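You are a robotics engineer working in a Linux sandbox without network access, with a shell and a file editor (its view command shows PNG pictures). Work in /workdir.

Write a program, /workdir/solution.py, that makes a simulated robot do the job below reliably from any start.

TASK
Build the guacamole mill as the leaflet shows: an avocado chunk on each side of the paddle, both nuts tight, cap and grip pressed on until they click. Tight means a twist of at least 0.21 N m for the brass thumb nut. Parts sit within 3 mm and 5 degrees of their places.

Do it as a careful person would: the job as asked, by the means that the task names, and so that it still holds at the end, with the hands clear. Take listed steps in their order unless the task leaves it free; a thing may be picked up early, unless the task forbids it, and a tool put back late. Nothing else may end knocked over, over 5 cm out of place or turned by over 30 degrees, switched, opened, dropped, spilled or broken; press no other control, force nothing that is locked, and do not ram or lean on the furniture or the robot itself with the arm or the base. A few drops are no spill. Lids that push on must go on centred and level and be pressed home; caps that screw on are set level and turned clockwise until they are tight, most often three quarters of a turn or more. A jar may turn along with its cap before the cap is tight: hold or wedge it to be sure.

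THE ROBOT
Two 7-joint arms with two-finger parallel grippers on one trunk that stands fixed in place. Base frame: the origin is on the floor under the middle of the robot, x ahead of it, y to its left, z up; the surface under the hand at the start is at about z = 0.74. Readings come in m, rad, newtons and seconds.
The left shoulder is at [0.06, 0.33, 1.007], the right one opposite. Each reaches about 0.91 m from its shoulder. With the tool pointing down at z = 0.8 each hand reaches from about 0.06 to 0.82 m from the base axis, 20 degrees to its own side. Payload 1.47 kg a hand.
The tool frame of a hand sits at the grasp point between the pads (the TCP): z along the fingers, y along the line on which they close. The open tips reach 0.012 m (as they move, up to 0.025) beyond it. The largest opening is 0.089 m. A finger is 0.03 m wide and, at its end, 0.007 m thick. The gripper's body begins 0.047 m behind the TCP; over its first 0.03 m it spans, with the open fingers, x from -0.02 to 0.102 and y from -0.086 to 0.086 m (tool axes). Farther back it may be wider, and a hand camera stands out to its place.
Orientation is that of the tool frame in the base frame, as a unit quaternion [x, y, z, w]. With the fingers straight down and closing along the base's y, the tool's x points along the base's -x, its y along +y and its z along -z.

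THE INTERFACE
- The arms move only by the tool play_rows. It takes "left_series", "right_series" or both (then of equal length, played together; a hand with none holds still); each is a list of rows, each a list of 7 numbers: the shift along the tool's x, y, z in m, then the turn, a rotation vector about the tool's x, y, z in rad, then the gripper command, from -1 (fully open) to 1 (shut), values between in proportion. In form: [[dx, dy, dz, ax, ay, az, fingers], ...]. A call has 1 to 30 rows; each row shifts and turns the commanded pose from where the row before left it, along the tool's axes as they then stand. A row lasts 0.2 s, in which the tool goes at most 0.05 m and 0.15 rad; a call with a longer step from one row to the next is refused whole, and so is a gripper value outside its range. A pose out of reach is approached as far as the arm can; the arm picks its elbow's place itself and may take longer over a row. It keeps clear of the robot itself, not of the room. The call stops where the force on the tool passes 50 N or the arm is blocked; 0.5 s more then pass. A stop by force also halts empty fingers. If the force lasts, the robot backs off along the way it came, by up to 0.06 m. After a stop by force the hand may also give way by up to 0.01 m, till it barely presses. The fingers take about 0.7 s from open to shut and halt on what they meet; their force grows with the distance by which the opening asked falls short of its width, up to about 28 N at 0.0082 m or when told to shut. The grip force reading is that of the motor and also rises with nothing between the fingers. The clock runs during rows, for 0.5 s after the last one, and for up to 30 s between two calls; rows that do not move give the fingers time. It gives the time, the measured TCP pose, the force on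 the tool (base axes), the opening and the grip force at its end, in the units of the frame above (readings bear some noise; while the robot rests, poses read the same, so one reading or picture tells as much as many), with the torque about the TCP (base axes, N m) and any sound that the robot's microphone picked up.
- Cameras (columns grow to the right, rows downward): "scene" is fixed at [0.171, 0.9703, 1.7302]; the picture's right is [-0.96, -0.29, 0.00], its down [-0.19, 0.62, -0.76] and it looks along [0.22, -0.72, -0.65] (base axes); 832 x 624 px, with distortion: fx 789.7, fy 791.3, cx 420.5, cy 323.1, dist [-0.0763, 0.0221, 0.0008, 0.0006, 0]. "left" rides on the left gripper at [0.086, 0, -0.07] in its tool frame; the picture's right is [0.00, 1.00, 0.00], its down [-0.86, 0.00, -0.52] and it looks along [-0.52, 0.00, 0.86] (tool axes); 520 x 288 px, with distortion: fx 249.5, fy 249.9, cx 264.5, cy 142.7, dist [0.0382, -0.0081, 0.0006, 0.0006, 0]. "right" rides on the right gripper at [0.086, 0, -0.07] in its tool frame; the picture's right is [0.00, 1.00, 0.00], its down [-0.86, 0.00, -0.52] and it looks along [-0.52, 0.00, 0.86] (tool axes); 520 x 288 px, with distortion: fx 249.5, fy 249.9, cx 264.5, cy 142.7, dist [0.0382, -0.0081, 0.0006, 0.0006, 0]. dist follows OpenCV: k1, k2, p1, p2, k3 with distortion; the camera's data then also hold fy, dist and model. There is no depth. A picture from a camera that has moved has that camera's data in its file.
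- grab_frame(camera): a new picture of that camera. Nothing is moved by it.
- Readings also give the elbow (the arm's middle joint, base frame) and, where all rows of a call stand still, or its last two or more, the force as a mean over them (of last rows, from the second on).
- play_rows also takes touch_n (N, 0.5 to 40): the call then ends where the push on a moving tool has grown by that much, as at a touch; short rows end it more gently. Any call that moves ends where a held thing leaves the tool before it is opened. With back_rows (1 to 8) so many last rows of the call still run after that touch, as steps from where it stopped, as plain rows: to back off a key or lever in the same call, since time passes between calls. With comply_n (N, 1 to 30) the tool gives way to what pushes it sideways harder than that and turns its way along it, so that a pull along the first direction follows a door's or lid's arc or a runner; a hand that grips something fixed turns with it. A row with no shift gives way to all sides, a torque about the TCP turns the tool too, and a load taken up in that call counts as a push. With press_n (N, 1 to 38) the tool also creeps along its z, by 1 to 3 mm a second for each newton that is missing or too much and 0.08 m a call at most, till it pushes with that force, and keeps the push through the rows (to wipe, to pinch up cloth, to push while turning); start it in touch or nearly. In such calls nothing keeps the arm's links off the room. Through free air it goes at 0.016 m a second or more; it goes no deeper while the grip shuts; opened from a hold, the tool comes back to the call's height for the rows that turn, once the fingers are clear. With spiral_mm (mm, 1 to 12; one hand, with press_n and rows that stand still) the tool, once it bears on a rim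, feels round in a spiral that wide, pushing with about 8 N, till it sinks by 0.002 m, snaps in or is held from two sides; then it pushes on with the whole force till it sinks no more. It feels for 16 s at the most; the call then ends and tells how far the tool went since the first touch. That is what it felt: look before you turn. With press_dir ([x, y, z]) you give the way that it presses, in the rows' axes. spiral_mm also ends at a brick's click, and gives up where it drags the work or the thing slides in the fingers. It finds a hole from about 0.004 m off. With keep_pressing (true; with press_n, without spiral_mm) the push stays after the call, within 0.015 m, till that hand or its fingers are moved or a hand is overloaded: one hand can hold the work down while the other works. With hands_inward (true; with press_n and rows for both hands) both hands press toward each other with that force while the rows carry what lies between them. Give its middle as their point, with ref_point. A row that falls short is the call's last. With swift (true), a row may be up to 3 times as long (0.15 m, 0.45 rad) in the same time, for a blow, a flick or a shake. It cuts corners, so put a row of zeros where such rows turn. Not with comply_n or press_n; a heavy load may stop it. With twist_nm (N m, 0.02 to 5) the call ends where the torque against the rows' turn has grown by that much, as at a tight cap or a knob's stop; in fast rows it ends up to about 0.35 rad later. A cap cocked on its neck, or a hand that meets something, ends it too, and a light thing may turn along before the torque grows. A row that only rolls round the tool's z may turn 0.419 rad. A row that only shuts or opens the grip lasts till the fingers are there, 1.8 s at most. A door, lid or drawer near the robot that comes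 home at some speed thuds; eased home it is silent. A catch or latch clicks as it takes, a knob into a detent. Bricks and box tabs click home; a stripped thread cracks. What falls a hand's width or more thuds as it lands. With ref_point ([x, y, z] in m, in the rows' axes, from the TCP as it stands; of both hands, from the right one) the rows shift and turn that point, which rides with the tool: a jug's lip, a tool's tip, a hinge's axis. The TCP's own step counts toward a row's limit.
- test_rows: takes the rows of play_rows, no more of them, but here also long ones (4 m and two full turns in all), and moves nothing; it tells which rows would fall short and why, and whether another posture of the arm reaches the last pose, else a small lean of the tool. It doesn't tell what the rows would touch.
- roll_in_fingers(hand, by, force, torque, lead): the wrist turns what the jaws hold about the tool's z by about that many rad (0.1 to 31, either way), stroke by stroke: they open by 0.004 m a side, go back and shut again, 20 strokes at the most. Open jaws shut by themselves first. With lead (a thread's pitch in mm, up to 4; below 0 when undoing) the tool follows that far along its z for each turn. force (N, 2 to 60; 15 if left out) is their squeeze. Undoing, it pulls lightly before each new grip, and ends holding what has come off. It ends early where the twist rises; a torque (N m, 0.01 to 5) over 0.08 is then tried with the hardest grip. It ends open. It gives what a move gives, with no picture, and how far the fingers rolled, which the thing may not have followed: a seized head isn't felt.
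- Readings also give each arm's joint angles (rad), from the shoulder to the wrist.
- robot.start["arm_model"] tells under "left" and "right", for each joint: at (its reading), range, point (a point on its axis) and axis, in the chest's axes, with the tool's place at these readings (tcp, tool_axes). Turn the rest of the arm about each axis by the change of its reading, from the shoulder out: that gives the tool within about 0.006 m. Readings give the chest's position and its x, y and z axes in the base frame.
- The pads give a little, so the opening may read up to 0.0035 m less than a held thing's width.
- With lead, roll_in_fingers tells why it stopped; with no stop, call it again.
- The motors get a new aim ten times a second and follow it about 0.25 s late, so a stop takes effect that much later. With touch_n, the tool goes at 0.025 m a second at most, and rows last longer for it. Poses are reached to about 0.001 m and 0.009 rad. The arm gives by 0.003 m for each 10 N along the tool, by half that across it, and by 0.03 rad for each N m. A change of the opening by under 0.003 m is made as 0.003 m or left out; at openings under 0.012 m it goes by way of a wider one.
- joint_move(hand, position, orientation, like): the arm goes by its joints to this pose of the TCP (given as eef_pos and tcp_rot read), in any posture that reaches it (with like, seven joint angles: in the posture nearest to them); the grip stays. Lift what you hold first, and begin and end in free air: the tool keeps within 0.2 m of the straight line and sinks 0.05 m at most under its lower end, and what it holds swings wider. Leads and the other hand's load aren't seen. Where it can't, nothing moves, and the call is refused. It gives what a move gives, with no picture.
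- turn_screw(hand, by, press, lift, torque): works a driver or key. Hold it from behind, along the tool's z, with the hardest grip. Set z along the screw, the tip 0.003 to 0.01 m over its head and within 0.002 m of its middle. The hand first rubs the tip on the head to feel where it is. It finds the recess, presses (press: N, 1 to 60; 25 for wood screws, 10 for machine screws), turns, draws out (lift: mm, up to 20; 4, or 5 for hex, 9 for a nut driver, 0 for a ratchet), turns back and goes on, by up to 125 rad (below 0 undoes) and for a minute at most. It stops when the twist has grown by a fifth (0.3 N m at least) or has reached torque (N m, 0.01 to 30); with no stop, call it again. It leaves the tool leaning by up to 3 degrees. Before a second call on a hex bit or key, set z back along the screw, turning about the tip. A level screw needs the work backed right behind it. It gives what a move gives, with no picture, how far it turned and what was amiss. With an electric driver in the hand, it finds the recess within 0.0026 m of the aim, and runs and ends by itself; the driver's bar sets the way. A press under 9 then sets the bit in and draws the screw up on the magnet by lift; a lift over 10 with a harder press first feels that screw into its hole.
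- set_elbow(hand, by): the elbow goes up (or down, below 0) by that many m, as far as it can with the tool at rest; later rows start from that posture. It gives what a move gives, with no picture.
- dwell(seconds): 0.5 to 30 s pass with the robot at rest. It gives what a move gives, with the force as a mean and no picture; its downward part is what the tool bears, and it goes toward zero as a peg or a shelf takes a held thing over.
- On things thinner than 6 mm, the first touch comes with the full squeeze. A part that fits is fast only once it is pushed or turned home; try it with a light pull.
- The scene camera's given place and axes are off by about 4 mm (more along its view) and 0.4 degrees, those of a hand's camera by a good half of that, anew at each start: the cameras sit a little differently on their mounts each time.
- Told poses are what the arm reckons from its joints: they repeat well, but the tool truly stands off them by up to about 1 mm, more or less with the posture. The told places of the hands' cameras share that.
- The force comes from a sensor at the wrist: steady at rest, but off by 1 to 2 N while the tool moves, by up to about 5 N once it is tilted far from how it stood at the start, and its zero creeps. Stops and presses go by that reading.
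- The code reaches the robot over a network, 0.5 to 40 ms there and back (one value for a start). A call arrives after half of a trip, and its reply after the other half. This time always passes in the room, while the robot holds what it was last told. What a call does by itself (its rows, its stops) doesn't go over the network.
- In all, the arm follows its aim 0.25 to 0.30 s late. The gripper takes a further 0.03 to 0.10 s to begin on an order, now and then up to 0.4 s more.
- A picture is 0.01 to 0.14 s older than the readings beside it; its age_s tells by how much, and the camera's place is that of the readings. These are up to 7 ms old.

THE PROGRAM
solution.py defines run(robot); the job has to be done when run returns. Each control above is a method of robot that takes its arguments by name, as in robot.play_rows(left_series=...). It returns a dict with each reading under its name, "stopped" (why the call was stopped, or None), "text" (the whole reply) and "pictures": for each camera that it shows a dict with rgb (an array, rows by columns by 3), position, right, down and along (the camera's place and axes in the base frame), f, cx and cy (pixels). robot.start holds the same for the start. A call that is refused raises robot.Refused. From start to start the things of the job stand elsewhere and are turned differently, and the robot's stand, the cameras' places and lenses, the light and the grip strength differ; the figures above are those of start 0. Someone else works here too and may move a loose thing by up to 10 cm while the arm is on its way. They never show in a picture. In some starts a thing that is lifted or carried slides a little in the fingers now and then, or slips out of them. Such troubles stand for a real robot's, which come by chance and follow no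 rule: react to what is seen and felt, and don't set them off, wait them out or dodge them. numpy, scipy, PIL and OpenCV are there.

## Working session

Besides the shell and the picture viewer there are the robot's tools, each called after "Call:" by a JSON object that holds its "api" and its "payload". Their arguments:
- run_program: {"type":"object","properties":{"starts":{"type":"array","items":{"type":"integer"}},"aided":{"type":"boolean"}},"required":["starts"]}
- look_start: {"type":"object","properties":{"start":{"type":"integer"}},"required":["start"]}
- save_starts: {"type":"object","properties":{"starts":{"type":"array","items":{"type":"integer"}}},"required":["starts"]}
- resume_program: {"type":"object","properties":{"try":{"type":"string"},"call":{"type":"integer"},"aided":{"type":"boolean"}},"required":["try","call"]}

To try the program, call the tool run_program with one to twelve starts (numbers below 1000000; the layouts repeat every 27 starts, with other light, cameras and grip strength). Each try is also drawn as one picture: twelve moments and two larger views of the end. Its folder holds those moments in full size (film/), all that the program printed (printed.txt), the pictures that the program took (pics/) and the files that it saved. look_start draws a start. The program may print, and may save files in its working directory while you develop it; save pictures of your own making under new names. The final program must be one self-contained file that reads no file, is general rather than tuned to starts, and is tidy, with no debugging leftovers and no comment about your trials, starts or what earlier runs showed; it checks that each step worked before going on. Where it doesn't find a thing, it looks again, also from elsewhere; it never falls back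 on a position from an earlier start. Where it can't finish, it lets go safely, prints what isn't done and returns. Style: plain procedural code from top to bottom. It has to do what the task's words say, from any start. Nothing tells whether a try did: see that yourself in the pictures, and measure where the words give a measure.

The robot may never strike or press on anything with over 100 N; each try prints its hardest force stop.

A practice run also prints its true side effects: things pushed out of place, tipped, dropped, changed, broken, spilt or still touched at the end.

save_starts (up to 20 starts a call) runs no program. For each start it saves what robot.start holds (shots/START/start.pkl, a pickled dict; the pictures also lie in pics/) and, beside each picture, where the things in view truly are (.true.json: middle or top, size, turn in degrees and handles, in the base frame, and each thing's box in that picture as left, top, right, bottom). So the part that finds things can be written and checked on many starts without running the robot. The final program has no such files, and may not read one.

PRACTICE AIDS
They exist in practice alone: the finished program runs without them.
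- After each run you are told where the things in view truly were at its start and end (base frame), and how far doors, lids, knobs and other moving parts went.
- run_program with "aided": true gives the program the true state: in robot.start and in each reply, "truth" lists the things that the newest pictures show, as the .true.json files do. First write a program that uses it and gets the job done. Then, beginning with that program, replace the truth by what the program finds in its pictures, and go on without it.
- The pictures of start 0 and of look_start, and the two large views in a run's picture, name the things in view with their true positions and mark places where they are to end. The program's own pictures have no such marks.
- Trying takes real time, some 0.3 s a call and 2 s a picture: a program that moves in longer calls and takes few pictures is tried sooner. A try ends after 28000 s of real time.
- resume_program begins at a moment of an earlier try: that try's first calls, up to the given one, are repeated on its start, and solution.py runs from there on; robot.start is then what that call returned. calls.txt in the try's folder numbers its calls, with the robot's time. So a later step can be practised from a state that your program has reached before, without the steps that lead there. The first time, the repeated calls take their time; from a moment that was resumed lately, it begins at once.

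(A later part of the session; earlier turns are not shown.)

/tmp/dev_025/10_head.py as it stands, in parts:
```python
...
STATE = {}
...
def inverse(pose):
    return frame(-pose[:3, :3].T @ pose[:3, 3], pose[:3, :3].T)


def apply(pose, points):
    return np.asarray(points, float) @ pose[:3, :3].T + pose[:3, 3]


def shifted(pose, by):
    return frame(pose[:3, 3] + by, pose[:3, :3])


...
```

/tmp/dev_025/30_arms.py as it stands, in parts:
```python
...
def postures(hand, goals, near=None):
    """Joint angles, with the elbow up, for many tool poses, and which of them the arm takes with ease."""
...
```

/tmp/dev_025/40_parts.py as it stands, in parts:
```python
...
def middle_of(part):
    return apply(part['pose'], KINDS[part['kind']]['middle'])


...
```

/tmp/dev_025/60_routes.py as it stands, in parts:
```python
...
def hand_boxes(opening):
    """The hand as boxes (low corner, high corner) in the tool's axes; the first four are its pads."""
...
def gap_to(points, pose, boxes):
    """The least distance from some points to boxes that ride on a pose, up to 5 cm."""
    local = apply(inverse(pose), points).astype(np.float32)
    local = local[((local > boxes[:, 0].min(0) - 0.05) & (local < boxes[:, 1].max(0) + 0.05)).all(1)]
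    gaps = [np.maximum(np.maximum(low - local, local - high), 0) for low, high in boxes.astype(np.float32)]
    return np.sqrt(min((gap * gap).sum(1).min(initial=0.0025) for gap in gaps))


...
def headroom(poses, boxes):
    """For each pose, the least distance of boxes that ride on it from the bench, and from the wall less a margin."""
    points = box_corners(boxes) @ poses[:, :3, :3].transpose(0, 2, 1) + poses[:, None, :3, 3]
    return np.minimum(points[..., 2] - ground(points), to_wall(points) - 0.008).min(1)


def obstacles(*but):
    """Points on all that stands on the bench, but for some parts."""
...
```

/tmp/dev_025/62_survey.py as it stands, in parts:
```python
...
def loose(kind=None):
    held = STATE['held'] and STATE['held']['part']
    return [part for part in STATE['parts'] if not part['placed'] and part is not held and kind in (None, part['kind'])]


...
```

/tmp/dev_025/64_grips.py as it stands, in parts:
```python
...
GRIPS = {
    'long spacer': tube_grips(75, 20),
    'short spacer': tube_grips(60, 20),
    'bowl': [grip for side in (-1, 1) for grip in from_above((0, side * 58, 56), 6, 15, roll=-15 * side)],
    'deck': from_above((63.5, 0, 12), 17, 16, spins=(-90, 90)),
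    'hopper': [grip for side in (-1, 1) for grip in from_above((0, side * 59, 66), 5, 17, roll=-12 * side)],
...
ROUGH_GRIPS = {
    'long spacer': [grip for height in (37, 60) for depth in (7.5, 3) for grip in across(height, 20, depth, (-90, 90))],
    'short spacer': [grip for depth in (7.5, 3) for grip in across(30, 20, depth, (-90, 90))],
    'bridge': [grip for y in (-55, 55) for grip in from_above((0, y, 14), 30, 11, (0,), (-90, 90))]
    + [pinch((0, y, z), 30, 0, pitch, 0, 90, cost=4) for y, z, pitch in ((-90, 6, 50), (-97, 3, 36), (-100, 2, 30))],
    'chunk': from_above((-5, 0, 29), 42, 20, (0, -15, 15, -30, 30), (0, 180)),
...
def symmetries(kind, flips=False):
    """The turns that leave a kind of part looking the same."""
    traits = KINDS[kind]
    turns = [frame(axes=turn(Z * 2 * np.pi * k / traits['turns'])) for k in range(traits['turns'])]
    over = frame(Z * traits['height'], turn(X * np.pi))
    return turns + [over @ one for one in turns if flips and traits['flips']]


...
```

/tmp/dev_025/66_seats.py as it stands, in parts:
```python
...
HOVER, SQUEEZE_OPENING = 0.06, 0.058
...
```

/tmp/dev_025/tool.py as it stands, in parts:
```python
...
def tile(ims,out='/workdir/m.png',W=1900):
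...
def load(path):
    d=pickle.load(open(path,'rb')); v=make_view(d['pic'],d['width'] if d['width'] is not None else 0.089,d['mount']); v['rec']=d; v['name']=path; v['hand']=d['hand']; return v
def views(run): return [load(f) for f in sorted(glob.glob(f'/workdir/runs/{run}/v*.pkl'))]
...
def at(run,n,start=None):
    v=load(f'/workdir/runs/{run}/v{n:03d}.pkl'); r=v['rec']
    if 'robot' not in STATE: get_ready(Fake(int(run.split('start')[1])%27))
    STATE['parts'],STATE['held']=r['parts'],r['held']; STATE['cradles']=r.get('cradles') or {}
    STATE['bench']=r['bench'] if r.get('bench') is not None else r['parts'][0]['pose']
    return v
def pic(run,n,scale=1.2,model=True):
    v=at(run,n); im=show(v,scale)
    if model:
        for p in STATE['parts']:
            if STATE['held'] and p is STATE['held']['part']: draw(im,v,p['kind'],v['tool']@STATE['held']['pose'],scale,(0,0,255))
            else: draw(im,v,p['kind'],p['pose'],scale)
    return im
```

```bash
cd /workdir/dev; cat 75_job.py dbg.py build.sh lg.sh sub.py t3.py
```

```text
# ---------------------------------------------------------------- the steps

def put_in(kind, choice):
    """Brings a loose part of a kind to its place, or first makes that possible."""
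    part, views = find(kind, choice)
    plan = plan_pick(part, GRIPS[kind], free_seats(kind))
    if plan is None:
        return set_aside(in_the_way(part) or part)
    log('plan', plan['hand'], round(plan['cost'], 2), plan['opening'], 'tool lean %.0f' % (180 - lean_of(plan['stand'] @ plan['grip']['pose'])))
    guide = PLACES[kind][0]
    if placed(guide)[0].get('seen by') != plan['hand']:
        inspect(plan['hand'], [guide])
    take(part, plan, views)
    install(carry_to(free_seats(kind)))


def install(seat):
    STATE['heard'] = ''
    lower_into(seat)
    fasten(seat)
    let_go(seat)


def put_right(part):
    """Takes hold of a part in the mill again: a nut, the crank or the cap to work it there, another to set it down better."""
    kind = part['kind']
    seats = [seat for seat in free_seats(kind, part) if seat['place'] == part['place']]
    plan = plan_pick(part, GRIPS[kind], seats)
    part['mended'] = part.get('mended', 0) + 1
    if plan is None:
        raise Setback(f'there is no way to take hold of the {kind} again')
    if kind in ('nut', 'crank', 'cap'):
        seize(part, plan)
        STATE['heard'], STATE['held']['seat'] = '', seats[0]
        fasten(seats[0])
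        let_go(seats[0])
    else:
        take(part, plan)
        install(carry_to(seats))


def is_astray(part):
    """Whether a part that nothing guides into its place sits too far off it."""
    place = places(part['kind'])[part['place']]
    turned = abs(wrap(heading_of(part['pose']) - heading_of(place), np.pi)) * (KINDS[part['kind']]['turns'] < 3)
    off = np.linalg.norm(part['pose'][:2, 3] - place[:2, 3])
    log('off', part['kind'], round(off, 4), round(np.degrees(turned), 1))
    most_off, most_turned = {'bowl': (2.8, 9), 'paddle': (9, 3), 'chunk': (4, 8), 'crank': (9, 2.5)}.get(part['kind'], (99, 99))
    return off > most_off * MM or turned > np.radians(most_turned)


def lies_elsewhere(part):
    """Looks over the bench for a part that does not show in its place."""
    kind, count = part['kind'], len(loose(part['kind']))
    forget(part)
    notice(survey(), afresh=kind)
    if sum(other['score'] > SURE for other in loose(kind)) > count:
        return True
    STATE['parts'] = [other for other in STATE['parts'] if other['placed'] or other['score'] > SURE] + [part]
    return False


def review(part):
    """Looks at a part that was let go in the mill, and does what it still needs."""
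    kind = part['kind']
    inspect(part['hand'], [kind])
    if part['score'] < SEEN and not (part['felt'] or part.get('fast')):
        inspect(part['hand'], [kind], heading=np.pi / 2)
        if part['score'] < SEEN and lies_elsewhere(part):
            return
    if kind == 'grip' and not part.get('fast'):
        squeeze_grip(part)
    elif kind in ('nut', 'cap') and not part.get('fast') or is_astray(part) and part.get('mended', 0) < 2:
        put_right(part)
    else:
        part['home'] = True


def advance(kind, choice):
    """Does the next thing that the step for a kind of part needs."""
    waiting = [part for part in placed(kind) if not part['home']]
    if waiting:
        review(waiting[0])
    elif kind == 'deck' and under_deck():
        set_aside(under_deck()[0])
    else:
        put_in(kind, choice)


def forget(part):
    STATE['parts'] = [other for other in STATE['parts'] if other is not part]


def recover():
    """After a setback: returns what a hand still holds, gives up what it has lost, and doubts the mill's place."""
    held = STATE['held']
    if STATE['grip']:
        STATE['grip']['cost'] += 1
    for part in STATE['parts']:
        part.pop('seen by', None)
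    if held and is_held():
        put_back()
    elif held:
        seat = held['seat']
        off = held_pose()[:3, 3] - seat['pose'][:3, 3]
        if 'place' in seat and np.linalg.norm(off[:2]) < 5 * MM and off[2] < max([0.012, *seat['catches']]):
            let_go(seat)
        else:
            forget(held['part'])
    STATE.update(held=None, grip=None)


def undone():
    """The kinds of parts that are not yet all home, in the leaflet's order."""
    if 'pop' in STATE['heard']:
        STATE['heard'] = ''
        for part in placed('cap'):
            part.update(fast=False, home=False)
    return [kind for kind in PLACES if sum(part['home'] for part in placed(kind)) < KINDS[kind]['count']]


def attempt(action, *arguments):
    """Does something; returns whether it went without a setback."""
    try:
        action(*arguments)
        return True
    except Setback as setback:
        print(f'Setback: {setback}.')
        log('SETBACK', setback)
        peek('right')
        peek('left')
        return False


def run(robot):
    get_ready(robot)
    tries, setbacks = collections.Counter(), collections.Counter()
    ready = attempt(take_stock)
    while ready and undone():
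        kind = undone()[0]
        tries[kind] += 1
        if tries[kind] > 20 or setbacks[kind] > 6:
            break
        log(checkpoint(kind))
        if STATE['held'] or not attempt(advance, kind, setbacks[kind]):
            setbacks[kind] += 1
            attempt(recover)
    if STATE['held']:
        attempt(recover)
    for hand in HANDS if ready else ():
        attempt(travel, hand, PARKED[hand])
    print(f"Not done: {', '.join(undone())}." if undone() else 'The mill is built.')


import pickle as _pk, time as _tm, base64 as _b64, zlib as _zl, traceback as _tb
np.set_printoptions(precision=4, suppress=True, linewidth=200, legacy='1.25') if np.__version__ >= '2' else np.set_printoptions(precision=4, suppress=True, linewidth=200)
_command = command
_LOG = {'n': 0}
def log(*a):
    with open('log.txt', 'a') as f: print('%6.1f' % STATE['readings']['time'], *a, file=f)
def checkpoint(name):
    if 'tag' not in _LOG:
        for p in STATE['parts']: log(p['kind'], '%.2f' % p['score'], middle_of(p), '%.0f' % lean_of(p['pose']))
    _LOG['tag'] = name
    d = {k: v for k, v in STATE.items() if k not in ('robot', 'readings')}
    d['readings'] = {k: v for k, v in STATE['readings'].items() if k not in ('pictures', 'truth', 'text')}
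    d['start'] = {k: STATE['robot'].start[k] for k in ('arm_model', 'chest position')}
    _pk.dump(d, open('ck%03d.pkl' % _LOG['n'], 'wb')); return '===== %s checkpoint %d real %d' % (name, _LOG['n'], _tm.time() % 100000)
def peek(hand):
    look(hand)
_get_ready, _take_stock = get_ready, take_stock
def get_ready(robot):
    restore(robot, *RESUME) if RESUME else _get_ready(robot)
def take_stock():
    if not RESUME: _take_stock()
def restore(robot, blob, n):
    d = _pk.loads(_zl.decompress(_b64.b64decode(blob)))
    robot.start.update(d.pop('start')); STATE.update({'heard': '', **d}, robot=robot); _LOG['n'] = n
def command(name, **k):
    h = k.get('hand') or k.get('camera') or ('left' if 'left_series' in k else 'right')
    _LOG['n'] += 1
    try:
        r = _command(name, **k)
    except Setback as e:
        log('#%d' % _LOG['n'], name, 'REFUSED', e); raise
    if name == 'grab_frame':
        _pk.dump({'pic': r['pictures'][h], 'hand': h, 'width': STATE['readings'].get(h + '_width'), 'mount': STATE['mount'].get(h), 'truth': r.get('truth'), 'tag': _LOG.get('tag'), 'parts': STATE.get('parts'), 'held': STATE.get('held'), 'bench': STATE.get('bench'), 'cradles': STATE.get('cradles')}, open('v%03d.pkl' % _LOG['n'], 'wb'))
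        log('#%d' % _LOG['n'], 'look', h)
    elif name != 'dwell':
        o = {a: b for a, b in k.items() if not a.endswith('series') and a not in ('press_dir', 'hand', 'position', 'orientation', 'like')}
        extra = {a: b for a, b in r.items() if not a.startswith(('left_', 'right_', 'chest', 'left j', 'right j')) and a not in ('time', 'text', 'stopped', 'pictures', 'truth')}
        log('#%d' % _LOG['n'], name[:4], h[0], o or '', np.array(r[h + '_eef_pos']), 'F', r[h + '_ft_force'], 'T', r[h + '_ft_torque'], 'w', r[h + '_width'], r[h + '_gripper_force'], (r['stopped'] or '').replace('the force on the tool changed by as much as was asked', 'TOUCH').split('; the commanded')[0][:200], extra or '')
    return r
#!/bin/bash
# usage: [CK=runs/x/ckNNN.pkl] build.sh [extra files...]   (no extras = final build)
cd /workdir; cat dev/[1-7][0-9]_*.py "$@" > solution.py
if [ $# -gt 0 ]; then python3 - <<P >> solution.py
import base64,zlib
ck="$CK"
print('\nRESUME =', (base64.b64encode(zlib.compress(open(ck,'rb').read())).decode(), int(ck[-7:-4])) if ck else None)
P
else python3 - <<'P'
import re
s=''.join(l for l in open('solution.py') if not re.match(r'\s*(log|peek)\(',l))
open('solution.py','w').write(re.sub(r'\n{4,}','\n\n\n',s))
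P
fi
python3 -m py_compile solution.py && wc -l solution.py; python3 -m pyflakes solution.py 2>/dev/null
#!/bin/bash
# compact log: lg.sh run [from-pattern]
sed -n "/${2:-=====}/,\$p" /workdir/runs/$1/log.txt | grep -v '#[0-9]* join' | grep -v '#.* play .  \[.*[0-9]  $' | sed 's/array(//g; s/stopped in row/row/; s/ (right hand)//; s/ (left hand)//; s/{.stopped.*//; s/  */ /g' | cut -c1-${W:-170}
def sub(f,a,b):
    s=open('/workdir/dev/'+f).read(); assert s.count(a)==1,(f,a,s.count(a)); open('/workdir/dev/'+f,'w').write(s.replace(a,b))


def run(robot):
    get_ready(robot)
    take_stock()
    log(checkpoint('look'))
    for kind in ('grip', 'cap'):
        attempt(find, kind)
        log('RESULT', kind, [(middle_of(p), p['pose'][:3, 2]) for p in loose(kind)])
    for _ in range(3):
        odd = [p for p in loose('nut') if lean_of(p['pose']) > 4]
        if not odd:
            break
        log(checkpoint('nut'))
        if not attempt(set_aside, odd[0]):
            attempt(recover)
            continue
        attempt(close_look, [p for p in loose('nut') if p.get('hand')][-1])
    if not odd and _ == 0:
        attempt(close_look, loose('nut')[0])
    log('RESULT nuts', [(middle_of(p), round(lean_of(p['pose']))) for p in loose('nut')])
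```

```bash
cd /workdir; cat dev/tool.py | head -130; cat dev/plantest.py
```

```text
import sys,pickle,glob,json,os
for f in sorted(glob.glob('/workdir/dev/[1-7][0-9]_*.py')): exec(compile(open(f).read(),f,'exec'))
np.set_printoptions(precision=4,suppress=True,linewidth=170)
log=peek=lambda *a: None
def start_mount(s,h):
    st=pickle.load(open(f'/workdir/shots/{s}/start.pkl','rb'))
    return calibrate([make_view(st['pictures'][h],0.089,CAMERA_MOUNT)])
def oldview(run,name,s,h,w=0.089):
    return make_view(pickle.load(open(f'/workdir/runs/{run}/{name}.pkl','rb')),w,start_mount(s,h))
def rectify(v,o,a,b,ra,rb,res,grid=0.005):
    A,B=np.meshgrid(np.arange(ra[0],ra[1],res),np.arange(rb[1],rb[0],-res))
    uv=project(v,np.array(o)+A[...,None]*np.array(a)+B[...,None]*np.array(b)).astype(np.float32)
    im=cv2.remap(v['image'],uv[...,0],uv[...,1],cv2.INTER_CUBIC)
    im=(255*(im.clip(0,255)/255)**0.8).astype(np.uint8)[:,:,::-1].copy(); ov=im.copy()
    for k in range(-60,61):
        col=(0,0,255) if k==0 else (255,0,0) if k%2==0 else (255,255,0)
        c=int(round((k*grid-ra[0])/res)); cv2.line(ov,(c,0),(c,im.shape[0]),col,1)
        c=int(round((rb[1]-k*grid)/res)); cv2.line(ov,(0,c),(im.shape[1],c),col,1)
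    return cv2.addWeighted(im,0.65,ov,0.35,0)
def side(v,o,ra,rb,res,grid=0.005):
    d=unit((np.array(o)-v['eye'][:3,3])*[1,1,0]); return rectify(v,o,np.cross(d,Z),Z,ra,rb,res,grid)
def tile(ims,out='/workdir/m.png',W=1900):
    rows=[[]];x=0
    for i in ims:
        if x+i.shape[1]>W and rows[-1]: rows.append([]);x=0
        rows[-1].append(i);x+=i.shape[1]+4
    H=sum(max(i.shape[0] for i in r)+4 for r in rows);Wd=max(sum(i.shape[1]+4 for i in r) for r in rows);O=np.zeros((H,Wd,3),np.uint8);y=0
    for r in rows:
        x=0
        for i in r: O[y:y+i.shape[0],x:x+i.shape[1]]=i;x+=i.shape[1]+4
        y+=max(i.shape[0] for i in r)+4
    cv2.imwrite(out,O)
class Fake:
    class Refused(Exception): pass
    def __init__(s,n): s.start=pickle.load(open(f'/workdir/shots/{n}/start.pkl','rb'))
def load(path):
    d=pickle.load(open(path,'rb')); v=make_view(d['pic'],d['width'] if d['width'] is not None else 0.089,d['mount']); v['rec']=d; v['name']=path; v['hand']=d['hand']; return v
def views(run): return [load(f) for f in sorted(glob.glob(f'/workdir/runs/{run}/v*.pkl'))]
def show(v,scale=1,text=None):
    im=cv2.resize((255*(v['image'].clip(0,255)/255)**0.8).astype(np.uint8)[:,:,::-1],None,fx=scale,fy=scale,interpolation=cv2.INTER_CUBIC).copy()
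    cv2.putText(im,text or (os.path.basename(v['name'])[:4]+' '+str(v['rec']['tag'])),(3,14),0,0.5,(0,255,255),1); return im
def tri(*pairs):
    A=np.zeros((3,3));B=np.zeros(3)
    for v,px in pairs:
        d=unit(rays(v,px));M=np.eye(3)-np.outer(d,d);A+=M;B+=M@v['eye'][:3,3]
    return np.linalg.solve(A,B)
NAMES={'mill base':'base','little blue bowl':'bowl','hopper deck':'deck','steel hopper':'hopper','sieve disc':'sieve','mashing paddle':'paddle','peeled avocado chunk':'chunk','bearing bridge':'bridge','black crank':'crank','brass thumb nut':'nut','brass shaft cap':'cap','green crank grip':'grip','long spacer':'long spacer','short spacer':'short spacer','mill leaflet':'leaflet'}
def true_pose(t):
    k=NAMES[t['name']]; b=KINDS[k]['body']; c=(b.min(0)+b.max(0))/2
    R=turn(Z*np.radians(t['yaw']+90))
    return k,frame(np.array(t['centre'])-R@c,R)
def draw(im,v,kind,pose,scale,col=(0,255,0)):
    for c,sp,px,n in contours(v,kind,pose):
        for p in px: cv2.circle(im,tuple(np.round(((p+.5)*scale-.5)*16).astype(int).tolist()),10,col,-1,cv2.LINE_AA,4)
def crop(im,v,kind,pose,scale,pad=14):
    p=project(v,apply(pose,KINDS[kind]['body'])); lo=np.maximum((p.min(0)-pad)*scale,0).astype(int); hi=np.maximum((p.max(0)+pad)*scale,1).astype(int); return im[lo[1]:hi[1],lo[0]:hi[0]].copy()
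def surveys():
    out={}
    for s in (0,1,2,5,7,11,12,14):
        out[s]=[]
        for n,h in (('s0','left'),('s1','right'),('s2','right')):
            v=oldview(f'008_start{s}',n,s,h); v['truth']=pickle.load(open(f'/workdir/runs/008_start{s}/{n}.pkl','rb'))['truth']; v['name']=f'{s}{n}'; v['rec']={'tag':''}; out[s].append(v)
    return out
sys.path.insert(0,'/workdir')
def alltruth(s,V=()):
    T={}
    for f in glob.glob(f'/workdir/shots/{s%27}/pics/*.true.json'):
        for t in json.load(open(f))['things']: T[t['name'],tuple(np.round(t['centre'],2))]=t
    for v in V:
        for t in v.get('truth') or []: T[t['name'],tuple(np.round(t['centre'],2))]=t
    return [t for t in T.values() if t['name'] in NAMES]
def compare(parts,T):
    o=''; used=set()
    for p in parts:
        b=KINDS[p['kind']]['body']; c=apply(p['pose'],(b.min(0)+b.max(0))/2)
        C=[t for t in T if NAMES[t['name']]==p['kind']]
        if not C: o+=' ?%s(%.2f,%s,L%d)'%(p['kind'],p['score'],np.round(c,3),lean_of(p['pose'])); continue
        t=min(C,key=lambda t:np.linalg.norm(c-t['centre'])); e=(c-t['centre'])*1000; used.add(id(t))
        dl=min(lean_of(p['pose']),180-lean_of(p['pose']))-min(t['tilt'],180-t['tilt'])
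        if np.abs(e).max()>3.5 or abs(dl)>6 or p['score']<0.5: o+=' %s(%.2f e%s L%d/%d)'%(p['kind'],p['score'],np.round(e).astype(int),lean_of(p['pose']),t['tilt'])
    for k in KINDS:
        n=sum(p['kind']==k for p in parts)
        if n<KINDS[k]['count'] and k!='leaflet': o+=' MISSING '+k
    return o
def setup(run,s):
    STATE.pop('bench',None); get_ready(Fake(s%27)); V=views(run)
    for v in V: v['truth']=v['rec']['truth']
    p=[p for p in sort_out(sightings('base',V[:2])+sightings('deck',V[:2]),[]) if p['kind']=='base'][0]
    p.update(pose=p['pose'] @ frame(axes=turn(Z * np.pi * (p['pose'][0, 0] < 0))), placed=True)
    STATE['parts'],STATE['bench']=[p],p['pose']
    for v in V: v.pop('clear',None)
    return V
def overlay(V,parts,scale=1.2):
    ims=[]
    for v in V:
        im=show(v,scale)
        for p in parts: draw(im,v,p['kind'],p['pose'],scale)
        ims.append(im)
    return ims
def why(hand,poses,openings,points,rise):
    poses=np.array(poses); angles,good=postures(hand,poses); above,ga=postures(hand,[shifted(p,Z*rise) for p in poses],angles); ag=arm_gaps(hand,angles,points)
    for i,p in enumerate(poses):
        B=hand_boxes(openings[0]); gs=[min(gap_to(points,shifted(p,Z*h),b[None]) for h in np.linspace(0,rise,3)) for b in B]
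        print('   hd %4.0f tilt %2.0f'%(np.degrees(np.arctan2(p[1,0],p[0,0])),180-lean_of(p)),good[i],ga[i],angles[i].round(2),'dq %.2f arm %.3f head %.4f gap %.4f box %d'%(np.abs(above[i]-angles[i]).max(),ag[i],min(headroom(p[None],hand_boxes(o))[0] for o in openings),min(gs),np.argmin(gs)))
def build_to(last):
    for kind in PLACES:
        if kind==last: return
        for n in range(KINDS[kind]['count']):
            L=loose(kind)
            if L: STATE['parts']=[p for p in STATE['parts'] if p is not L[0]]
            STATE['parts'].append({'kind':kind,'pose':places(kind)[n],'placed':True,'score':1,'place':n})
def at(run,n,start=None):
    v=load(f'/workdir/runs/{run}/v{n:03d}.pkl'); r=v['rec']
    if 'robot' not in STATE: get_ready(Fake(int(run.split('start')[1])%27))
    STATE['parts'],STATE['held']=r['parts'],r['held']; STATE['cradles']=r.get('cradles') or {}
    STATE['bench']=r['bench'] if r.get('bench') is not None else r['parts'][0]['pose']
    return v
def pic(run,n,scale=1.2,model=True):
    v=at(run,n); im=show(v,scale)
    if model:
        for p in STATE['parts']:
            if STATE['held'] and p is STATE['held']['part']: draw(im,v,p['kind'],v['tool']@STATE['held']['pose'],scale,(0,0,255))
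            else: draw(im,v,p['kind'],p['pose'],scale)
    return im
exec(open('/workdir/dev/tool.py').read())
import time
def scene(s):
    STATE.pop('bench',None); get_ready(Fake(s)); P=[]
    for t in alltruth(s):
        k,p=true_pose(t)
        if k=='leaflet' or any(q['kind']==k and np.linalg.norm(q['pose'][:2,3]-p[:2,3])<0.005 for q in P): continue
        if t['tilt']>1:
            if t['tilt']<80: continue
            p=resting(k,np.array(t['centre']),np.radians(t['yaw']),90,0.74 if t['centre'][2]<0.756 else 0.752)
        else: p[2,3]=min([0.752,0.761,0.74],key=lambda z:abs(z-p[2,3]))
        P.append({'kind':k,'pose':p,'placed':k=='base','score':1})
    STATE['parts']=P; STATE['bench']=placed('base')[0]['pose']
    P.append({'kind':'leaflet','pose':STATE['bench']@frame([0.17,0.02,-0.012]),'placed':True,'score':1})
def fake_aside(p):
    pl=plan_aside(p); seats=pl and pl['seats']
    if not pl: return ' %s:NOASIDE'%p['kind']
    c,seat,tool=best_seat(pl['hand'],p['kind'],pl['grip'],seats,obstacles(p)); p['pose']=shifted(tool@inverse(pl['grip']['pose']),-Z*seat['short'])
    return ' %s>%s'%(p['kind'][:6],(apply(inverse(STATE['bench']),middle_of(p))[:2]*1000).astype(int))
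if __name__=='__main__':
  for s in map(int,sys.argv[1:]):
    scene(s); o=''; t0=time.time()
    for kind in PLACES:
        if kind=='deck':
            for p in under_deck(): o+=fake_aside(p)
        for n in range(KINDS[kind]['count']):
            L=sorted(loose(kind),key=lambda p:lean_of(p['pose'])); place=free_seats(kind)[0]['place']
            if L:
                p=L[0]; pl=plan_pick(p,GRIPS[kind],free_seats(kind))
                for _ in range(2):
                  if not pl:
                    o+=fake_aside(in_the_way(p) or p); pl=plan_pick(p,GRIPS[kind],free_seats(kind))
                if pl:
                    c,seat,tool=best_seat(pl['hand'],kind,pl['grip'],free_seats(kind),obstacles(p)); place=seat['place']
                    o+=' %s:%s%.1f'%(kind[:3],pl['hand'][0],pl['cost'])
                else: o+=' %s:NOPLAN'%kind
                STATE['parts']=[q for q in STATE['parts'] if q is not p]
            STATE['parts'].append({'kind':kind,'pose':places(kind)[place],'placed':True,'score':1,'place':place})
    print(s,'%.0fs'%(time.time()-t0),o,flush=True)
```

```bash
cd /workdir; sed -n 280,345p runs/025_start93/log.txt | cut -c1-190; echo ------; tail -60 runs/025_start99/log.txt | cut -c1-220
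```

```text
 296.7 ===== deck checkpoint 185 real 65822
 300.8 #186 join l  [ 0.5277 -0.0988  0.9843] F [0.1, 0.4, 0.2] T [-0.05, 0.05, -0.01] w 0.0248 0.1  
 300.8 #187 look left
 300.8 measure deck 0.83 [ 0.5642 -0.099   0.8489] [-0.0003 -0.      0.0001] -179.7
 300.8 off deck 0.0009 0.0
 300.8 ===== hopper checkpoint 187 real 65829
 303.6 #188 join l  [0.3404 0.3246 0.9525] F [0.3, -0.2, 0.3] T [0.01, 0.08, 0.04] w 0.0248 0.0  
 303.6 #189 look left
 303.6 close look hopper [(0.66, array([0.3738, 0.3433, 0.8129]), 10)]
 303.6 plan left 0.66 0.027 tool lean 5
 307.2 #190 join l  [0.3569 0.2833 0.8897] F [-0.2, 0.4, -0.1] T [-0.06, -0.02, -0.01] w 0.0248 0.1  
 308.5 #191 play l  [0.3569 0.2833 0.8897] F [0.0, 0.3, 0.1] T [-0.05, 0.01, -0.01] w 0.0279 0.2  
 308.5 #192 look left
 308.5 hover hopper 0.63 [0.0007 0.0003 0.0003] 11
 309.6 #193 play l  [0.3558 0.2836 0.8747] F [-0.1, 0.0, 0.4] T [0.0, 0.01, -0.01] w 0.0279 0.1  
 311.5 #194 play l {'touch_n': 4} [0.3564 0.2835 0.8487] F [-0.1, 0.0, 0.0] T [0.0, 0.01, 0.0] w 0.0279 0.1  
 313.5 #195 play l {'touch_n': 4} [0.3564 0.2846 0.8292] F [0.1, 0.1, 0.1] T [-0.01, 0.02, 0.0] w 0.0279 0.0  
 314.6 #196 play l  [0.3565 0.2845 0.8292] F [0.4, -0.4, 0.3] T [0.03, 0.0, -0.05] w 0.0043 26.5  
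 314.6 #197 look left
 314.6 in hand 0.74 [ 0.0007  0.0002 -0.0001] [-0.2783  0.1264  0.1725]
 316.0 #198 play l  [0.3568 0.284  0.8418] F [-0.2, -0.1, -1.2] T [-0.07, 0.02, 0.0] w 0.0043 26.4  
 317.4 #199 play l  [0.3555 0.2845 0.889 ] F [0.2, 0.1, -1.8] T [-0.1, 0.07, -0.01] w 0.0043 26.1  
 317.4 SETBACK no clear route for the left hand
 317.4 #200 look right
 317.4 #201 look left
 317.4 #202 look left
 317.4 in hand 0.73 [ 0.0001  0.0009 -0.0008] [0.8269 0.0357 0.1385]
 317.4 in hand 0.73 [ 0.0002  0.0008 -0.0009] [0.7832 0.0305 0.0717]
 319.4 #203 join l  [0.3573 0.2837 0.8896] F [0.1, 0.0, -1.5] T [-0.09, 0.06, -0.01] w 0.0043 26.2  
 320.9 #204 play l  [0.3568 0.2838 0.8544] F [-0.2, 0.3, -1.4] T [-0.13, 0.02, -0.01] w 0.0043 26.4  
 323.5 #205 play l {'touch_n': 4} [0.3572 0.2843 0.8295] F [0.1, -0.4, 0.1] T [-0.01, -0.02, -0.01] w 0.0043 26.7  
 324.5 #206 play l  [0.3571 0.2841 0.8281] F [-0.2, -0.2, 0.4] T [0.03, -0.02, 0.0] w 0.0127 0.2  
 326.0 #207 play l  [0.3576 0.2839 0.8489] F [0.1, 0.0, 0.2] T [0.0, 0.02, -0.01] w 0.0127 0.0  
 327.2 #208 play l  [0.3569 0.2837 0.8885] F [0.0, 0.1, -0.3] T [-0.01, 0.0, -0.01] w 0.0127 0.1  
 327.2 ===== hopper checkpoint 208 real 65892
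 329.4 #209 join l  [0.3413 0.3251 0.952 ] F [-0.1, -0.1, -0.1] T [0.02, -0.01, 0.01] w 0.0127 0.1  
 329.4 #210 look left
 329.4 close look hopper [(0.67, array([0.373 , 0.343 , 0.8127]), 10)]
 329.4 plan left 1.04 0.027 tool lean 13
 333.6 #211 join l  [ 0.5264 -0.0993  0.9844] F [0.0, 0.3, 0.5] T [-0.04, 0.04, -0.01] w 0.0127 0.0  
 333.6 #212 look left
 333.6 measure deck 0.85 [ 0.5642 -0.099   0.849 ] [ 0.     -0.      0.0001] -179.7
 335.1 #213 play l  [ 0.527  -0.0987  1.0093] F [0.0, 0.4, 0.3] T [-0.04, 0.04, -0.02] w 0.0127 0.1  
 339.1 #214 join l  [0.437  0.3435 1.0073] F [-0.3, 0.2, 0.0] T [-0.03, -0.04, 0.0] w 0.0127 0.0  
 340.7 #215 play l  [0.4367 0.3434 0.8819] F [-0.1, 0.2, 0.1] T [-0.02, -0.01, 0.0] w 0.0127 0.1  
 341.6 #216 play l  [0.4367 0.3434 0.8819] F [-0.1, 0.2, -0.1] T [-0.03, -0.01, 0.0] w 0.0267 0.0  
 341.6 #217 look left
 341.6 hover hopper 0.66 [ 0.0001 -0.      0.0005] 10
 342.8 #218 play l  [0.4367 0.344  0.8678] F [-0.3, -0.1, 0.1] T [0.02, -0.05, 0.0] w 0.0267 0.0  
 344.8 #219 play l {'touch_n': 4} [0.4364 0.3437 0.8431] F [-0.1, 0.2, -0.1] T [-0.03, -0.01, 0.0] w 0.0267 0.1  
 346.7 #220 play l {'touch_n': 4} [0.4357 0.3437 0.8226] F [-0.2, 0.3, 0.1] T [-0.05, -0.04, 0.01] w 0.0267 0.0  
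 347.9 #221 play l  [0.4361 0.3441 0.8229] F [-0.1, 0.2, 0.1] T [-0.01, -0.02, -0.02] w 0.0043 27.2  
 347.9 #222 look left
 347.9 in hand 0.68 [0.001  0.     0.0001] [ 0.2367 -0.2809 -0.0395]
 349.3 #223 play l  [0.4359 0.3438 0.8343] F [-0.2, -0.4, -1.8] T [0.06, -0.1, -0.02] w 0.0043 26.2  
 350.7 #224 play l  [0.436  0.3443 0.8825] F [0.2, 0.1, -1.4] T [-0.01, -0.07, -0.01] w 0.0043 26.5  
 350.7 SETBACK no clear route for the left hand
 350.7 #225 look right
 350.7 #226 look left
 350.7 #227 look left
 350.7 in hand 0.65 [ 0.     -0.0004 -0.0001] [-0.2636 -0.0371  0.0167]
 350.7 in hand 0.65 [-0.     -0.0005  0.    ] [-0.3181 -0.0228  0.0104]
 352.5 #228 join l  [0.436  0.3439 0.8826] F [-0.2, 0.2, -1.6] T [-0.01, -0.12, -0.01] w 0.0043 27.0  
 354.1 #229 play l  [0.4363 0.3443 0.8475] F [0.1, 0.2, -1.6] T [-0.02, -0.07, 0.0] w 0.0043 26.0  
 356.6 #230 play l {'touch_n': 4} [0.4364 0.3434 0.8227] F [-0.5, -0.1, 1.0] T [-0.02, -0.02, -0.02] w 0.0043 26.7  
 357.6 #231 play l  [0.4363 0.3435 0.8218] F [0.1, 0.0, 0.2] T [0.01, 0.02, -0.02] w 0.0127 0.1  
------
  67.2 #26 look right
  67.2 close look long spacer [(0.74, array([ 0.8045, -0.4495,  0.7496]), 90), (0.67, array([ 0.8064, -0.4177,  0.7496]), 90)]
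  85.7 #27 join r  [ 0.7692 -0.4175  0.8629] F [0.5, 1.5, 0.0] T [-0.2, 0.06, -0.12] w 0.0889 0.2  
  85.7 #28 look right
  85.7 close look long spacer [(0.75, array([ 0.8045, -0.4494,  0.7495]), 90), (0.68, array([ 0.8064, -0.4176,  0.7497]), 90)]
  85.7 SETBACK there is no way to move the long spacer aside
  85.7 #29 look right
  85.7 #30 look left
  85.7 ===== long spacer checkpoint 30 real 65319
  91.3 #31 join r  [ 0.7679 -0.4498  0.8622] F [0.5, 1.3, -0.2] T [-0.19, 0.05, -0.12] w 0.0889 0.0  
  91.3 #32 look right
  91.3 close look long spacer [(0.81, array([ 0.8035, -0.4513,  0.7496]), 90), (0.71, array([ 0.8057, -0.4193,  0.7496]), 90)]
 114.4 #33 join r  [ 0.7662 -0.4512  0.8623] F [0.5, 1.7, 0.0] T [-0.22, 0.07, -0.12] w 0.0889 0.0  
 114.4 #34 look right
 114.4 close look long spacer [(0.81, array([ 0.8041, -0.4497,  0.7496]), 90), (0.71, array([ 0.8061, -0.4176,  0.7495]), 90)]
 114.4 SETBACK there is no way to move the long spacer aside
 114.4 #35 look right
 114.4 #36 look left
 114.4 ===== long spacer checkpoint 36 real 65389
 120.1 #37 join r  [ 0.7669 -0.4501  0.8623] F [0.4, 1.7, 0.1] T [-0.22, 0.06, -0.13] w 0.0889 0.1  
 120.1 #38 look right
 120.1 close look long spacer [(0.81, array([ 0.8041, -0.4499,  0.7498]), 90), (0.69, array([ 0.8062, -0.4178,  0.7495]), 90)]
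 145.8 #39 join r  [ 0.7668 -0.45    0.8633] F [0.4, 1.6, 0.0] T [-0.19, 0.04, -0.12] w 0.0889 0.0  
 145.8 #40 look right
 145.8 close look long spacer [(0.79, array([ 0.8039, -0.4499,  0.7498]), 90), (0.7, array([ 0.8048, -0.4179,  0.7499]), 90)]
 145.8 SETBACK there is no way to move the long spacer aside
 145.8 #41 look right
 145.8 #42 look left
 145.8 ===== long spacer checkpoint 42 real 65462
 151.6 #43 join r  [ 0.7669 -0.45    0.8631] F [0.4, 1.6, 0.1] T [-0.19, 0.07, -0.12] w 0.0889 0.1  
 151.6 #44 look right
 151.6 close look long spacer [(0.81, array([ 0.8041, -0.4498,  0.7498]), 89), (0.68, array([ 0.805 , -0.4182,  0.7499]), 90)]
 178.0 #45 join r  [ 0.7668 -0.45    0.8631] F [0.4, 1.5, 0.0] T [-0.18, 0.05, -0.11] w 0.0889 0.0  
 178.0 #46 look right
 178.0 close look long spacer [(0.8, array([ 0.8039, -0.4499,  0.7499]), 89), (0.69, array([ 0.8061, -0.4179,  0.7499]), 90)]
 178.0 SETBACK there is no way to move the long spacer aside
 178.0 #47 look right
 178.0 #48 look left
 178.0 ===== long spacer checkpoint 48 real 65539
 184.4 #49 join r  [ 0.7688 -0.4197  0.8628] F [0.4, 1.7, -0.2] T [-0.2, 0.02, -0.12] w 0.0889 0.0  
 184.4 #50 look right
 184.4 close look long spacer [(0.78, array([ 0.8045, -0.4493,  0.7498]), 90), (0.72, array([ 0.8064, -0.4174,  0.7497]), 90)]
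 206.2 #51 join r  [ 0.7685 -0.4172  0.863 ] F [0.2, 1.4, -0.2] T [-0.17, 0.01, -0.11] w 0.0889 0.0  
 206.2 #52 look right
 206.2 close look long spacer [(0.76, array([ 0.8045, -0.4495,  0.7497]), 90), (0.67, array([ 0.8066, -0.4176,  0.7496]), 90)]
 206.2 SETBACK there is no way to move the long spacer aside
 206.2 #53 look right
 206.2 #54 look left
 206.2 ===== long spacer checkpoint 54 real 65606
 212.9 #55 join r  [ 0.7668 -0.448   0.8627] F [0.1, 1.5, -0.3] T [-0.19, -0.01, -0.11] w 0.0889 0.0  
 212.9 #56 look right
 212.9 close look long spacer [(0.78, array([ 0.804 , -0.4497,  0.7498]), 90), (0.71, array([ 0.806 , -0.4177,  0.7495]), 90)]
 240.1 #57 join r  [ 0.7665 -0.4494  0.8628] F [0.2, 1.6, -0.3] T [-0.2, 0.0, -0.12] w 0.0889 0.1  
 240.1 #58 look right
 240.1 close look long spacer [(0.82, array([ 0.804 , -0.4497,  0.7498]), 90), (0.74, array([ 0.8063, -0.4177,  0.7494]), 90)]
 240.1 SETBACK there is no way to move the long spacer aside
 240.1 #59 look right
 240.1 #60 look left
 247.6 #61 join r  [ 0.2594 -0.35    1.1399] F [-0.4, -0.1, 0.1] T [0.03, -0.04, 0.01] w 0.0889 0.1  
 248.5 #62 join l  [0.2597 0.56   1.1396] F [-0.4, -0.1, -0.1] T [0.02, -0.06, 0.01] w 0.0889 0.1  
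```

```bash
cd /workdir; cat > /tmp/b1.py <<'E'
exec(open('/workdir/dev/tool.py').read())
ims=[pic('025_start99',28,2),pic('025_start99',32,2)]
V=views('025_start99')[:6]
ims+= [pic('025_start99',int(os.path.basename(v['name'])[1:4]),1.2) for v in V[2:5]]
tile(ims,W=2100)
v=at('025_start99',28)
for p in STATE['parts']: print(p['kind'],round(p['score'],2),middle_of(p),apply(inverse(STATE['bench']),middle_of(p)),p['pose'][:3,2])
print([t for t in v['rec']['truth'] if 'spacer' in t['name']])
E
python3 /tmp/b1.py; python3 dev/plantest.py 18
```

```text
base 0.76 [ 0.6562 -0.1008  0.7631] [0.     0.0008 0.0111] [-0.0003  0.0004  1.    ]
leaflet 1.0 [ 0.925  -0.0023  0.8714] [0.2697 0.097  0.1193] [-0.0001  0.0001  1.    ]
short spacer 0.9 [ 0.7401 -0.5291  0.7818] [ 0.0804 -0.4282  0.0297] [0.     0.0001 1.    ]
grip 0.9 [ 0.4462 -0.1807  0.7646] [-0.2106 -0.0774  0.0126] [-0.5805  0.8143  0.0024]
bowl 0.89 [ 0.6821 -0.3208  0.78  ] [ 0.0241 -0.2194  0.028 ] [ 0.0001 -0.      1.    ]
bridge 0.89 [ 0.5369 -0.1014  0.7682] [-0.1193  0.0012  0.0161] [0.     0.0002 1.    ]
short spacer 0.89 [ 0.5941 -0.5647  0.7493] [-0.066  -0.4626 -0.0028] [-0.0834  0.9965  0.0005]
nut 0.83 [ 0.498  -0.4205  0.759 ] [-0.1608 -0.3176  0.0069] [-0. -0.  1.]
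crank 0.83 [ 0.4701 -0.0329  0.7581] [-0.1856  0.0702  0.0061] [ 0.0002 -0.0001  1.    ]
nut 0.81 [ 0.4827 -0.5106  0.7589] [-0.1769 -0.4076  0.0069] [-0. -0.  1.]
paddle 0.81 [ 0.573  -0.4462  0.7659] [-0.0861 -0.3439  0.0138] [ 0.0002 -0.      1.    ]
deck 0.8 [0.6757 0.19   0.767 ] [0.022  0.2915 0.015 ] [-0.0003 -0.0002  1.    ]
cap 0.78 [ 0.4906 -0.2255  0.7613] [-0.1666 -0.1225  0.0093] [-0.9998 -0.021   0.0016]
chunk 0.78 [ 0.564  -0.3015  0.7667] [-0.0939 -0.1991  0.0147] [-0.      0.0001  1.    ]
chunk 0.78 [ 0.4939 -0.3019  0.7665] [-0.164  -0.199   0.0145] [0.0002 0.0001 1.    ]
long spacer 0.74 [ 0.8045 -0.4495  0.7496] [ 0.1454 -0.3491 -0.0025] [ 0.9936 -0.1126 -0.0019]
long spacer 0.67 [ 0.8064 -0.4177  0.7496] [ 0.1475 -0.3173 -0.0025] [ 0.9999  0.01   -0.0071]
sieve 0.58 [0.5057 0.1033 0.7535] [-0.1488  0.2061  0.0015] [-0.     -0.0001  1.    ]
hopper 0.5 [0.5236 0.2691 0.8177] [-0.1295  0.3718  0.0657] [-0.0001 -0.0002  1.    ]
[{'name': 'long spacer', 'centre': [0.806, -0.417, 0.749], 'size': [0.02, 0.02, 0.075], 'yaw': 90.0, 'tilt': 90, 'foot_top_z': [0.736, 0.762]}, {'name': 'short spacer', 'centre': [0.595, -0.565, 0.749], 'size': [0.02, 0.02, 0.06], 'yaw': -175.0, 'tilt': 90, 'foot_top_z': [0.736, 0.762]}, {'name': 'long spacer', 'centre': [0.804, -0.449, 0.749], 'size': [0.02, 0.02, 0.075], 'yaw': -96.0, 'tilt': 90, 'foot_top_z': [0.736, 0.762]}, {'name': 'short spacer', 'centre': [0.74, -0.529, 0.782], 'size': [0.02, 0.02, 0.06], 'yaw': -84.0, 'tilt': 0, 'foot_top_z': [0.752, 0.812]}]
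18 79s  long s>[-209  -49] lon:r1.3 long s>[-209  -49] lon:r2.8 bow:r0.9 bridge>[ -39 -259] dec:l3.5 hop:l0.8 sie:r3.6 pad:r0.4 chu:r7.1 chu:r10.9 sho:r2.4 sho:r4.4 bri:r0.8 nut:r2.1 nut:r5.5 cra:r0.9
```

View /workdir/m.png

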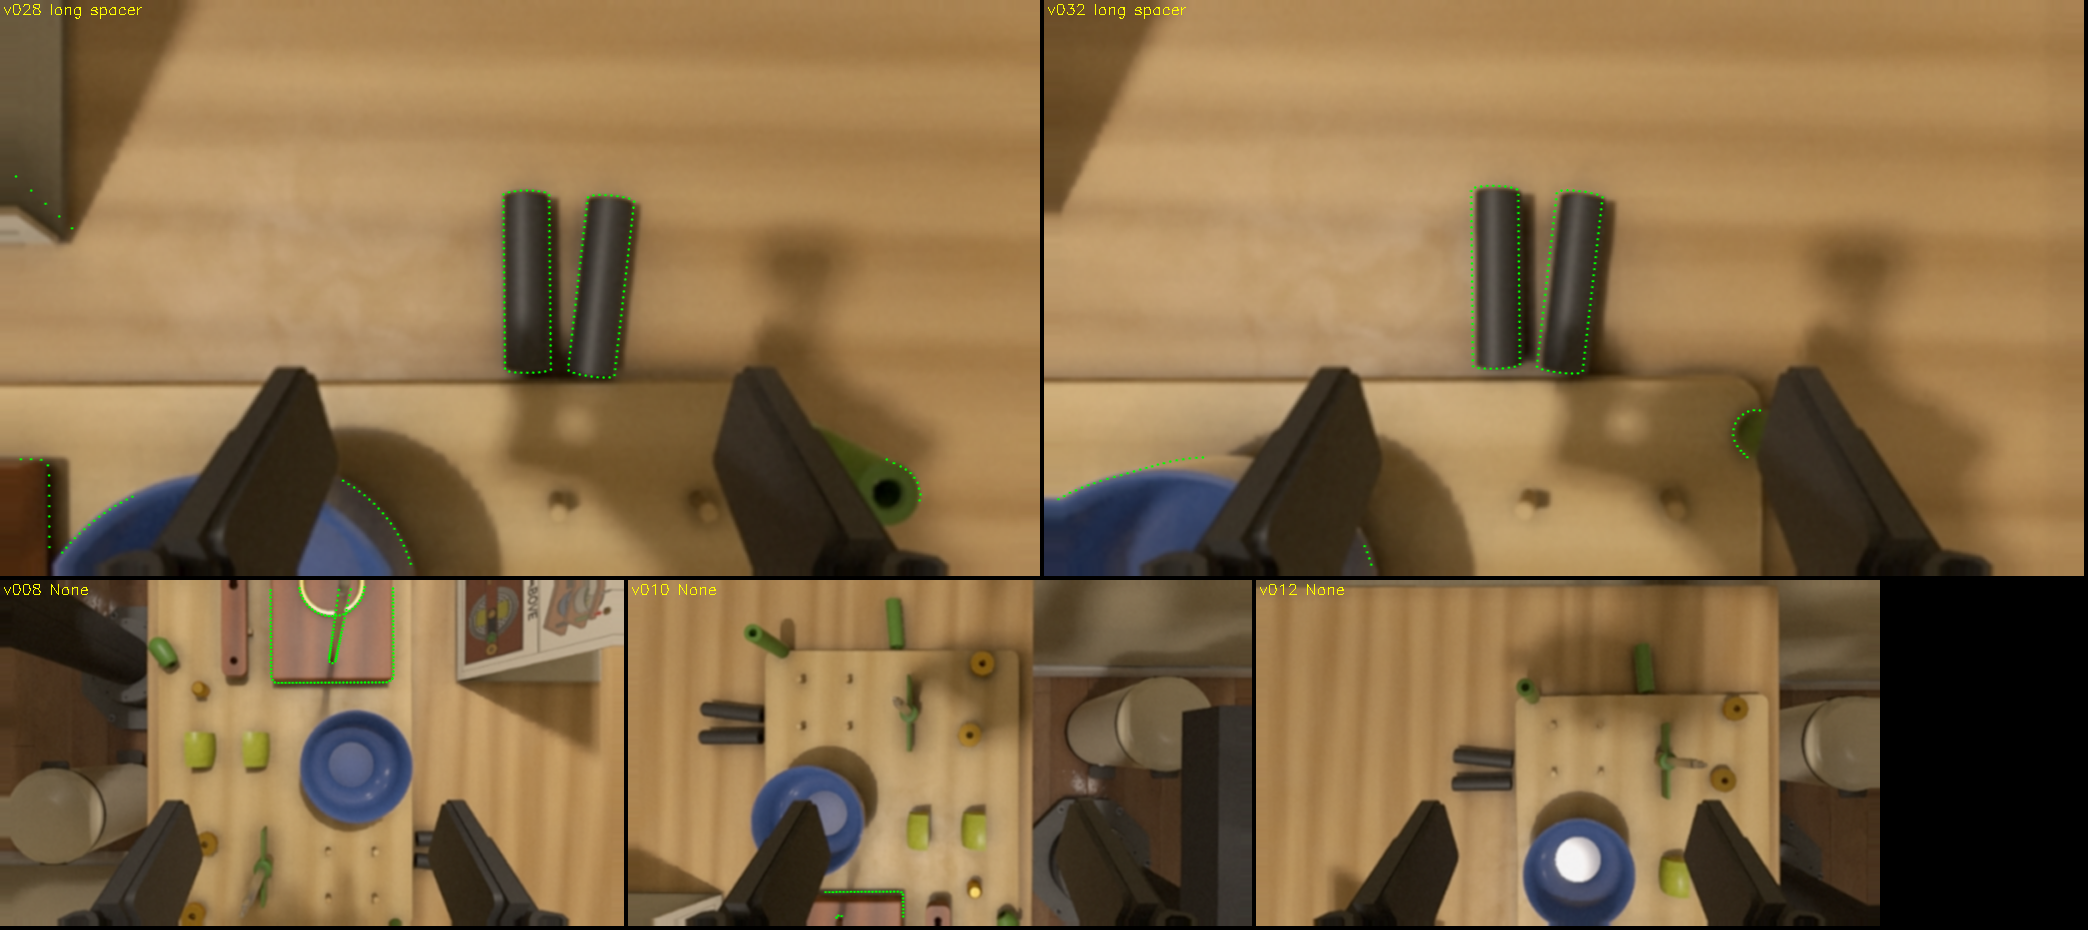

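```bash
cd /workdir; cat > /tmp/b2.py <<'E'
exec(open('/workdir/dev/tool.py').read())
v=at('025_start99',28)
d=pickle.load(open('/workdir/runs/025_start99/ck030.pkl','rb')); STATE['robot'].start.update(d['start'])
for part in loose('long spacer'):
    print(middle_of(part))
    points=obstacles(); kind='long spacer'
    stands=[part['pose'] @ one for one in symmetries(kind, flips=True)]
    for gi,grip in enumerate(GRIPS[kind]+ROUGH_GRIPS[kind]):
        options=[s@grip['pose'] for s in stands if (s@grip['pose'])[2,2]<-0.45]
        if not options: continue
        poses=np.array(options); angles,good=postures('right',poses); above,ga=postures('right',[shifted(p,Z*HOVER) for p in poses],angles)
        B=hand_boxes(0.026)
        gaps=np.array([min(gap_to(points,shifted(p,Z*h),B) for h in np.linspace(0,.02,5)) for p in poses]); hr=np.minimum(headroom(poses,B),headroom(poses,hand_boxes(.02)))
        g=np.minimum(gaps,hr)
        ok=good&ga
        print(gi,len(options),'reach',ok.sum(),'best gap any %.4f'%g.max(),'reachable %.4f'%(g[ok].max() if ok.any() else -1), 'gap/hr',gaps[ok][g[ok].argmax()] if ok.any() else '',hr[ok][g[ok].argmax()] if ok.any() else '')
E
python3 /tmp/b2.py
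```

```text
[ 0.8045 -0.4495  0.7496]
3 14 reach 0 best gap any 0.0000 reachable -1.0000 gap/hr  
4 14 reach 0 best gap any -0.0042 reachable -1.0000 gap/hr  
5 14 reach 6 best gap any 0.0000 reachable 0.0000 gap/hr 0.0 0.0021715231407386515
6 14 reach 5 best gap any 0.0000 reachable 0.0000 gap/hr 0.0 0.0021715231407386515
7 6 reach 0 best gap any 0.0000 reachable -1.0000 gap/hr  
8 6 reach 0 best gap any -0.0375 reachable -1.0000 gap/hr  
9 18 reach 8 best gap any 0.0000 reachable 0.0000 gap/hr 0.0 0.0021715231407386515
10 18 reach 5 best gap any 0.0000 reachable 0.0000 gap/hr 0.0 0.0021715231407386515
11 18 reach 4 best gap any 0.0005 reachable 0.0005 gap/hr 0.00054279715 0.0035766445184415296
12 18 reach 3 best gap any 0.0005 reachable 0.0005 gap/hr 0.00054279715 0.0035766445184415296
13 18 reach 0 best gap any 0.0000 reachable -1.0000 gap/hr  
14 18 reach 0 best gap any 0.0000 reachable -1.0000 gap/hr  
15 18 reach 0 best gap any 0.0005 reachable -1.0000 gap/hr  
16 18 reach 0 best gap any 0.0005 reachable -1.0000 gap/hr  
17 18 reach 0 best gap any 0.0000 reachable -1.0000 gap/hr  
18 18 reach 0 best gap any 0.0000 reachable -1.0000 gap/hr  
19 18 reach 0 best gap any 0.0015 reachable -1.0000 gap/hr  
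20 18 reach 0 best gap any 0.0015 reachable -1.0000 gap/hr  
[ 0.8064 -0.4177  0.7496]
3 14 reach 0 best gap any 0.0000 reachable -1.0000 gap/hr  
4 14 reach 0 best gap any -0.0050 reachable -1.0000 gap/hr  
5 14 reach 6 best gap any 0.0000 reachable 0.0000 gap/hr 0.0 0.0022803640172002204
6 14 reach 5 best gap any 0.0000 reachable 0.0000 gap/hr 0.0 0.0022803640172002204
7 6 reach 0 best gap any 0.0000 reachable -1.0000 gap/hr  
8 6 reach 0 best gap any -0.0383 reachable -1.0000 gap/hr  
9 18 reach 7 best gap any 0.0000 reachable 0.0000 gap/hr 0.0 0.0022803640172001094
10 18 reach 6 best gap any 0.0000 reachable 0.0000 gap/hr 0.0 0.0022803640172001094
11 18 reach 5 best gap any 0.0005 reachable 0.0005 gap/hr 0.000515189 0.003418691281512065
12 18 reach 5 best gap any 0.0005 reachable 0.0005 gap/hr 0.000515189 0.003418691281512065
13 18 reach 0 best gap any 0.0000 reachable -1.0000 gap/hr  
14 18 reach 0 best gap any 0.0000 reachable -1.0000 gap/hr  
15 18 reach 0 best gap any 0.0007 reachable -1.0000 gap/hr  
16 18 reach 0 best gap any 0.0007 reachable -1.0000 gap/hr  
17 18 reach 0 best gap any 0.0000 reachable -1.0000 gap/hr  
18 18 reach 0 best gap any 0.0000 reachable -1.0000 gap/hr  
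19 18 reach 0 best gap any 0.0013 reachable -1.0000 gap/hr  
20 18 reach 0 best gap any 0.0013 reachable -1.0000 gap/hr  
```

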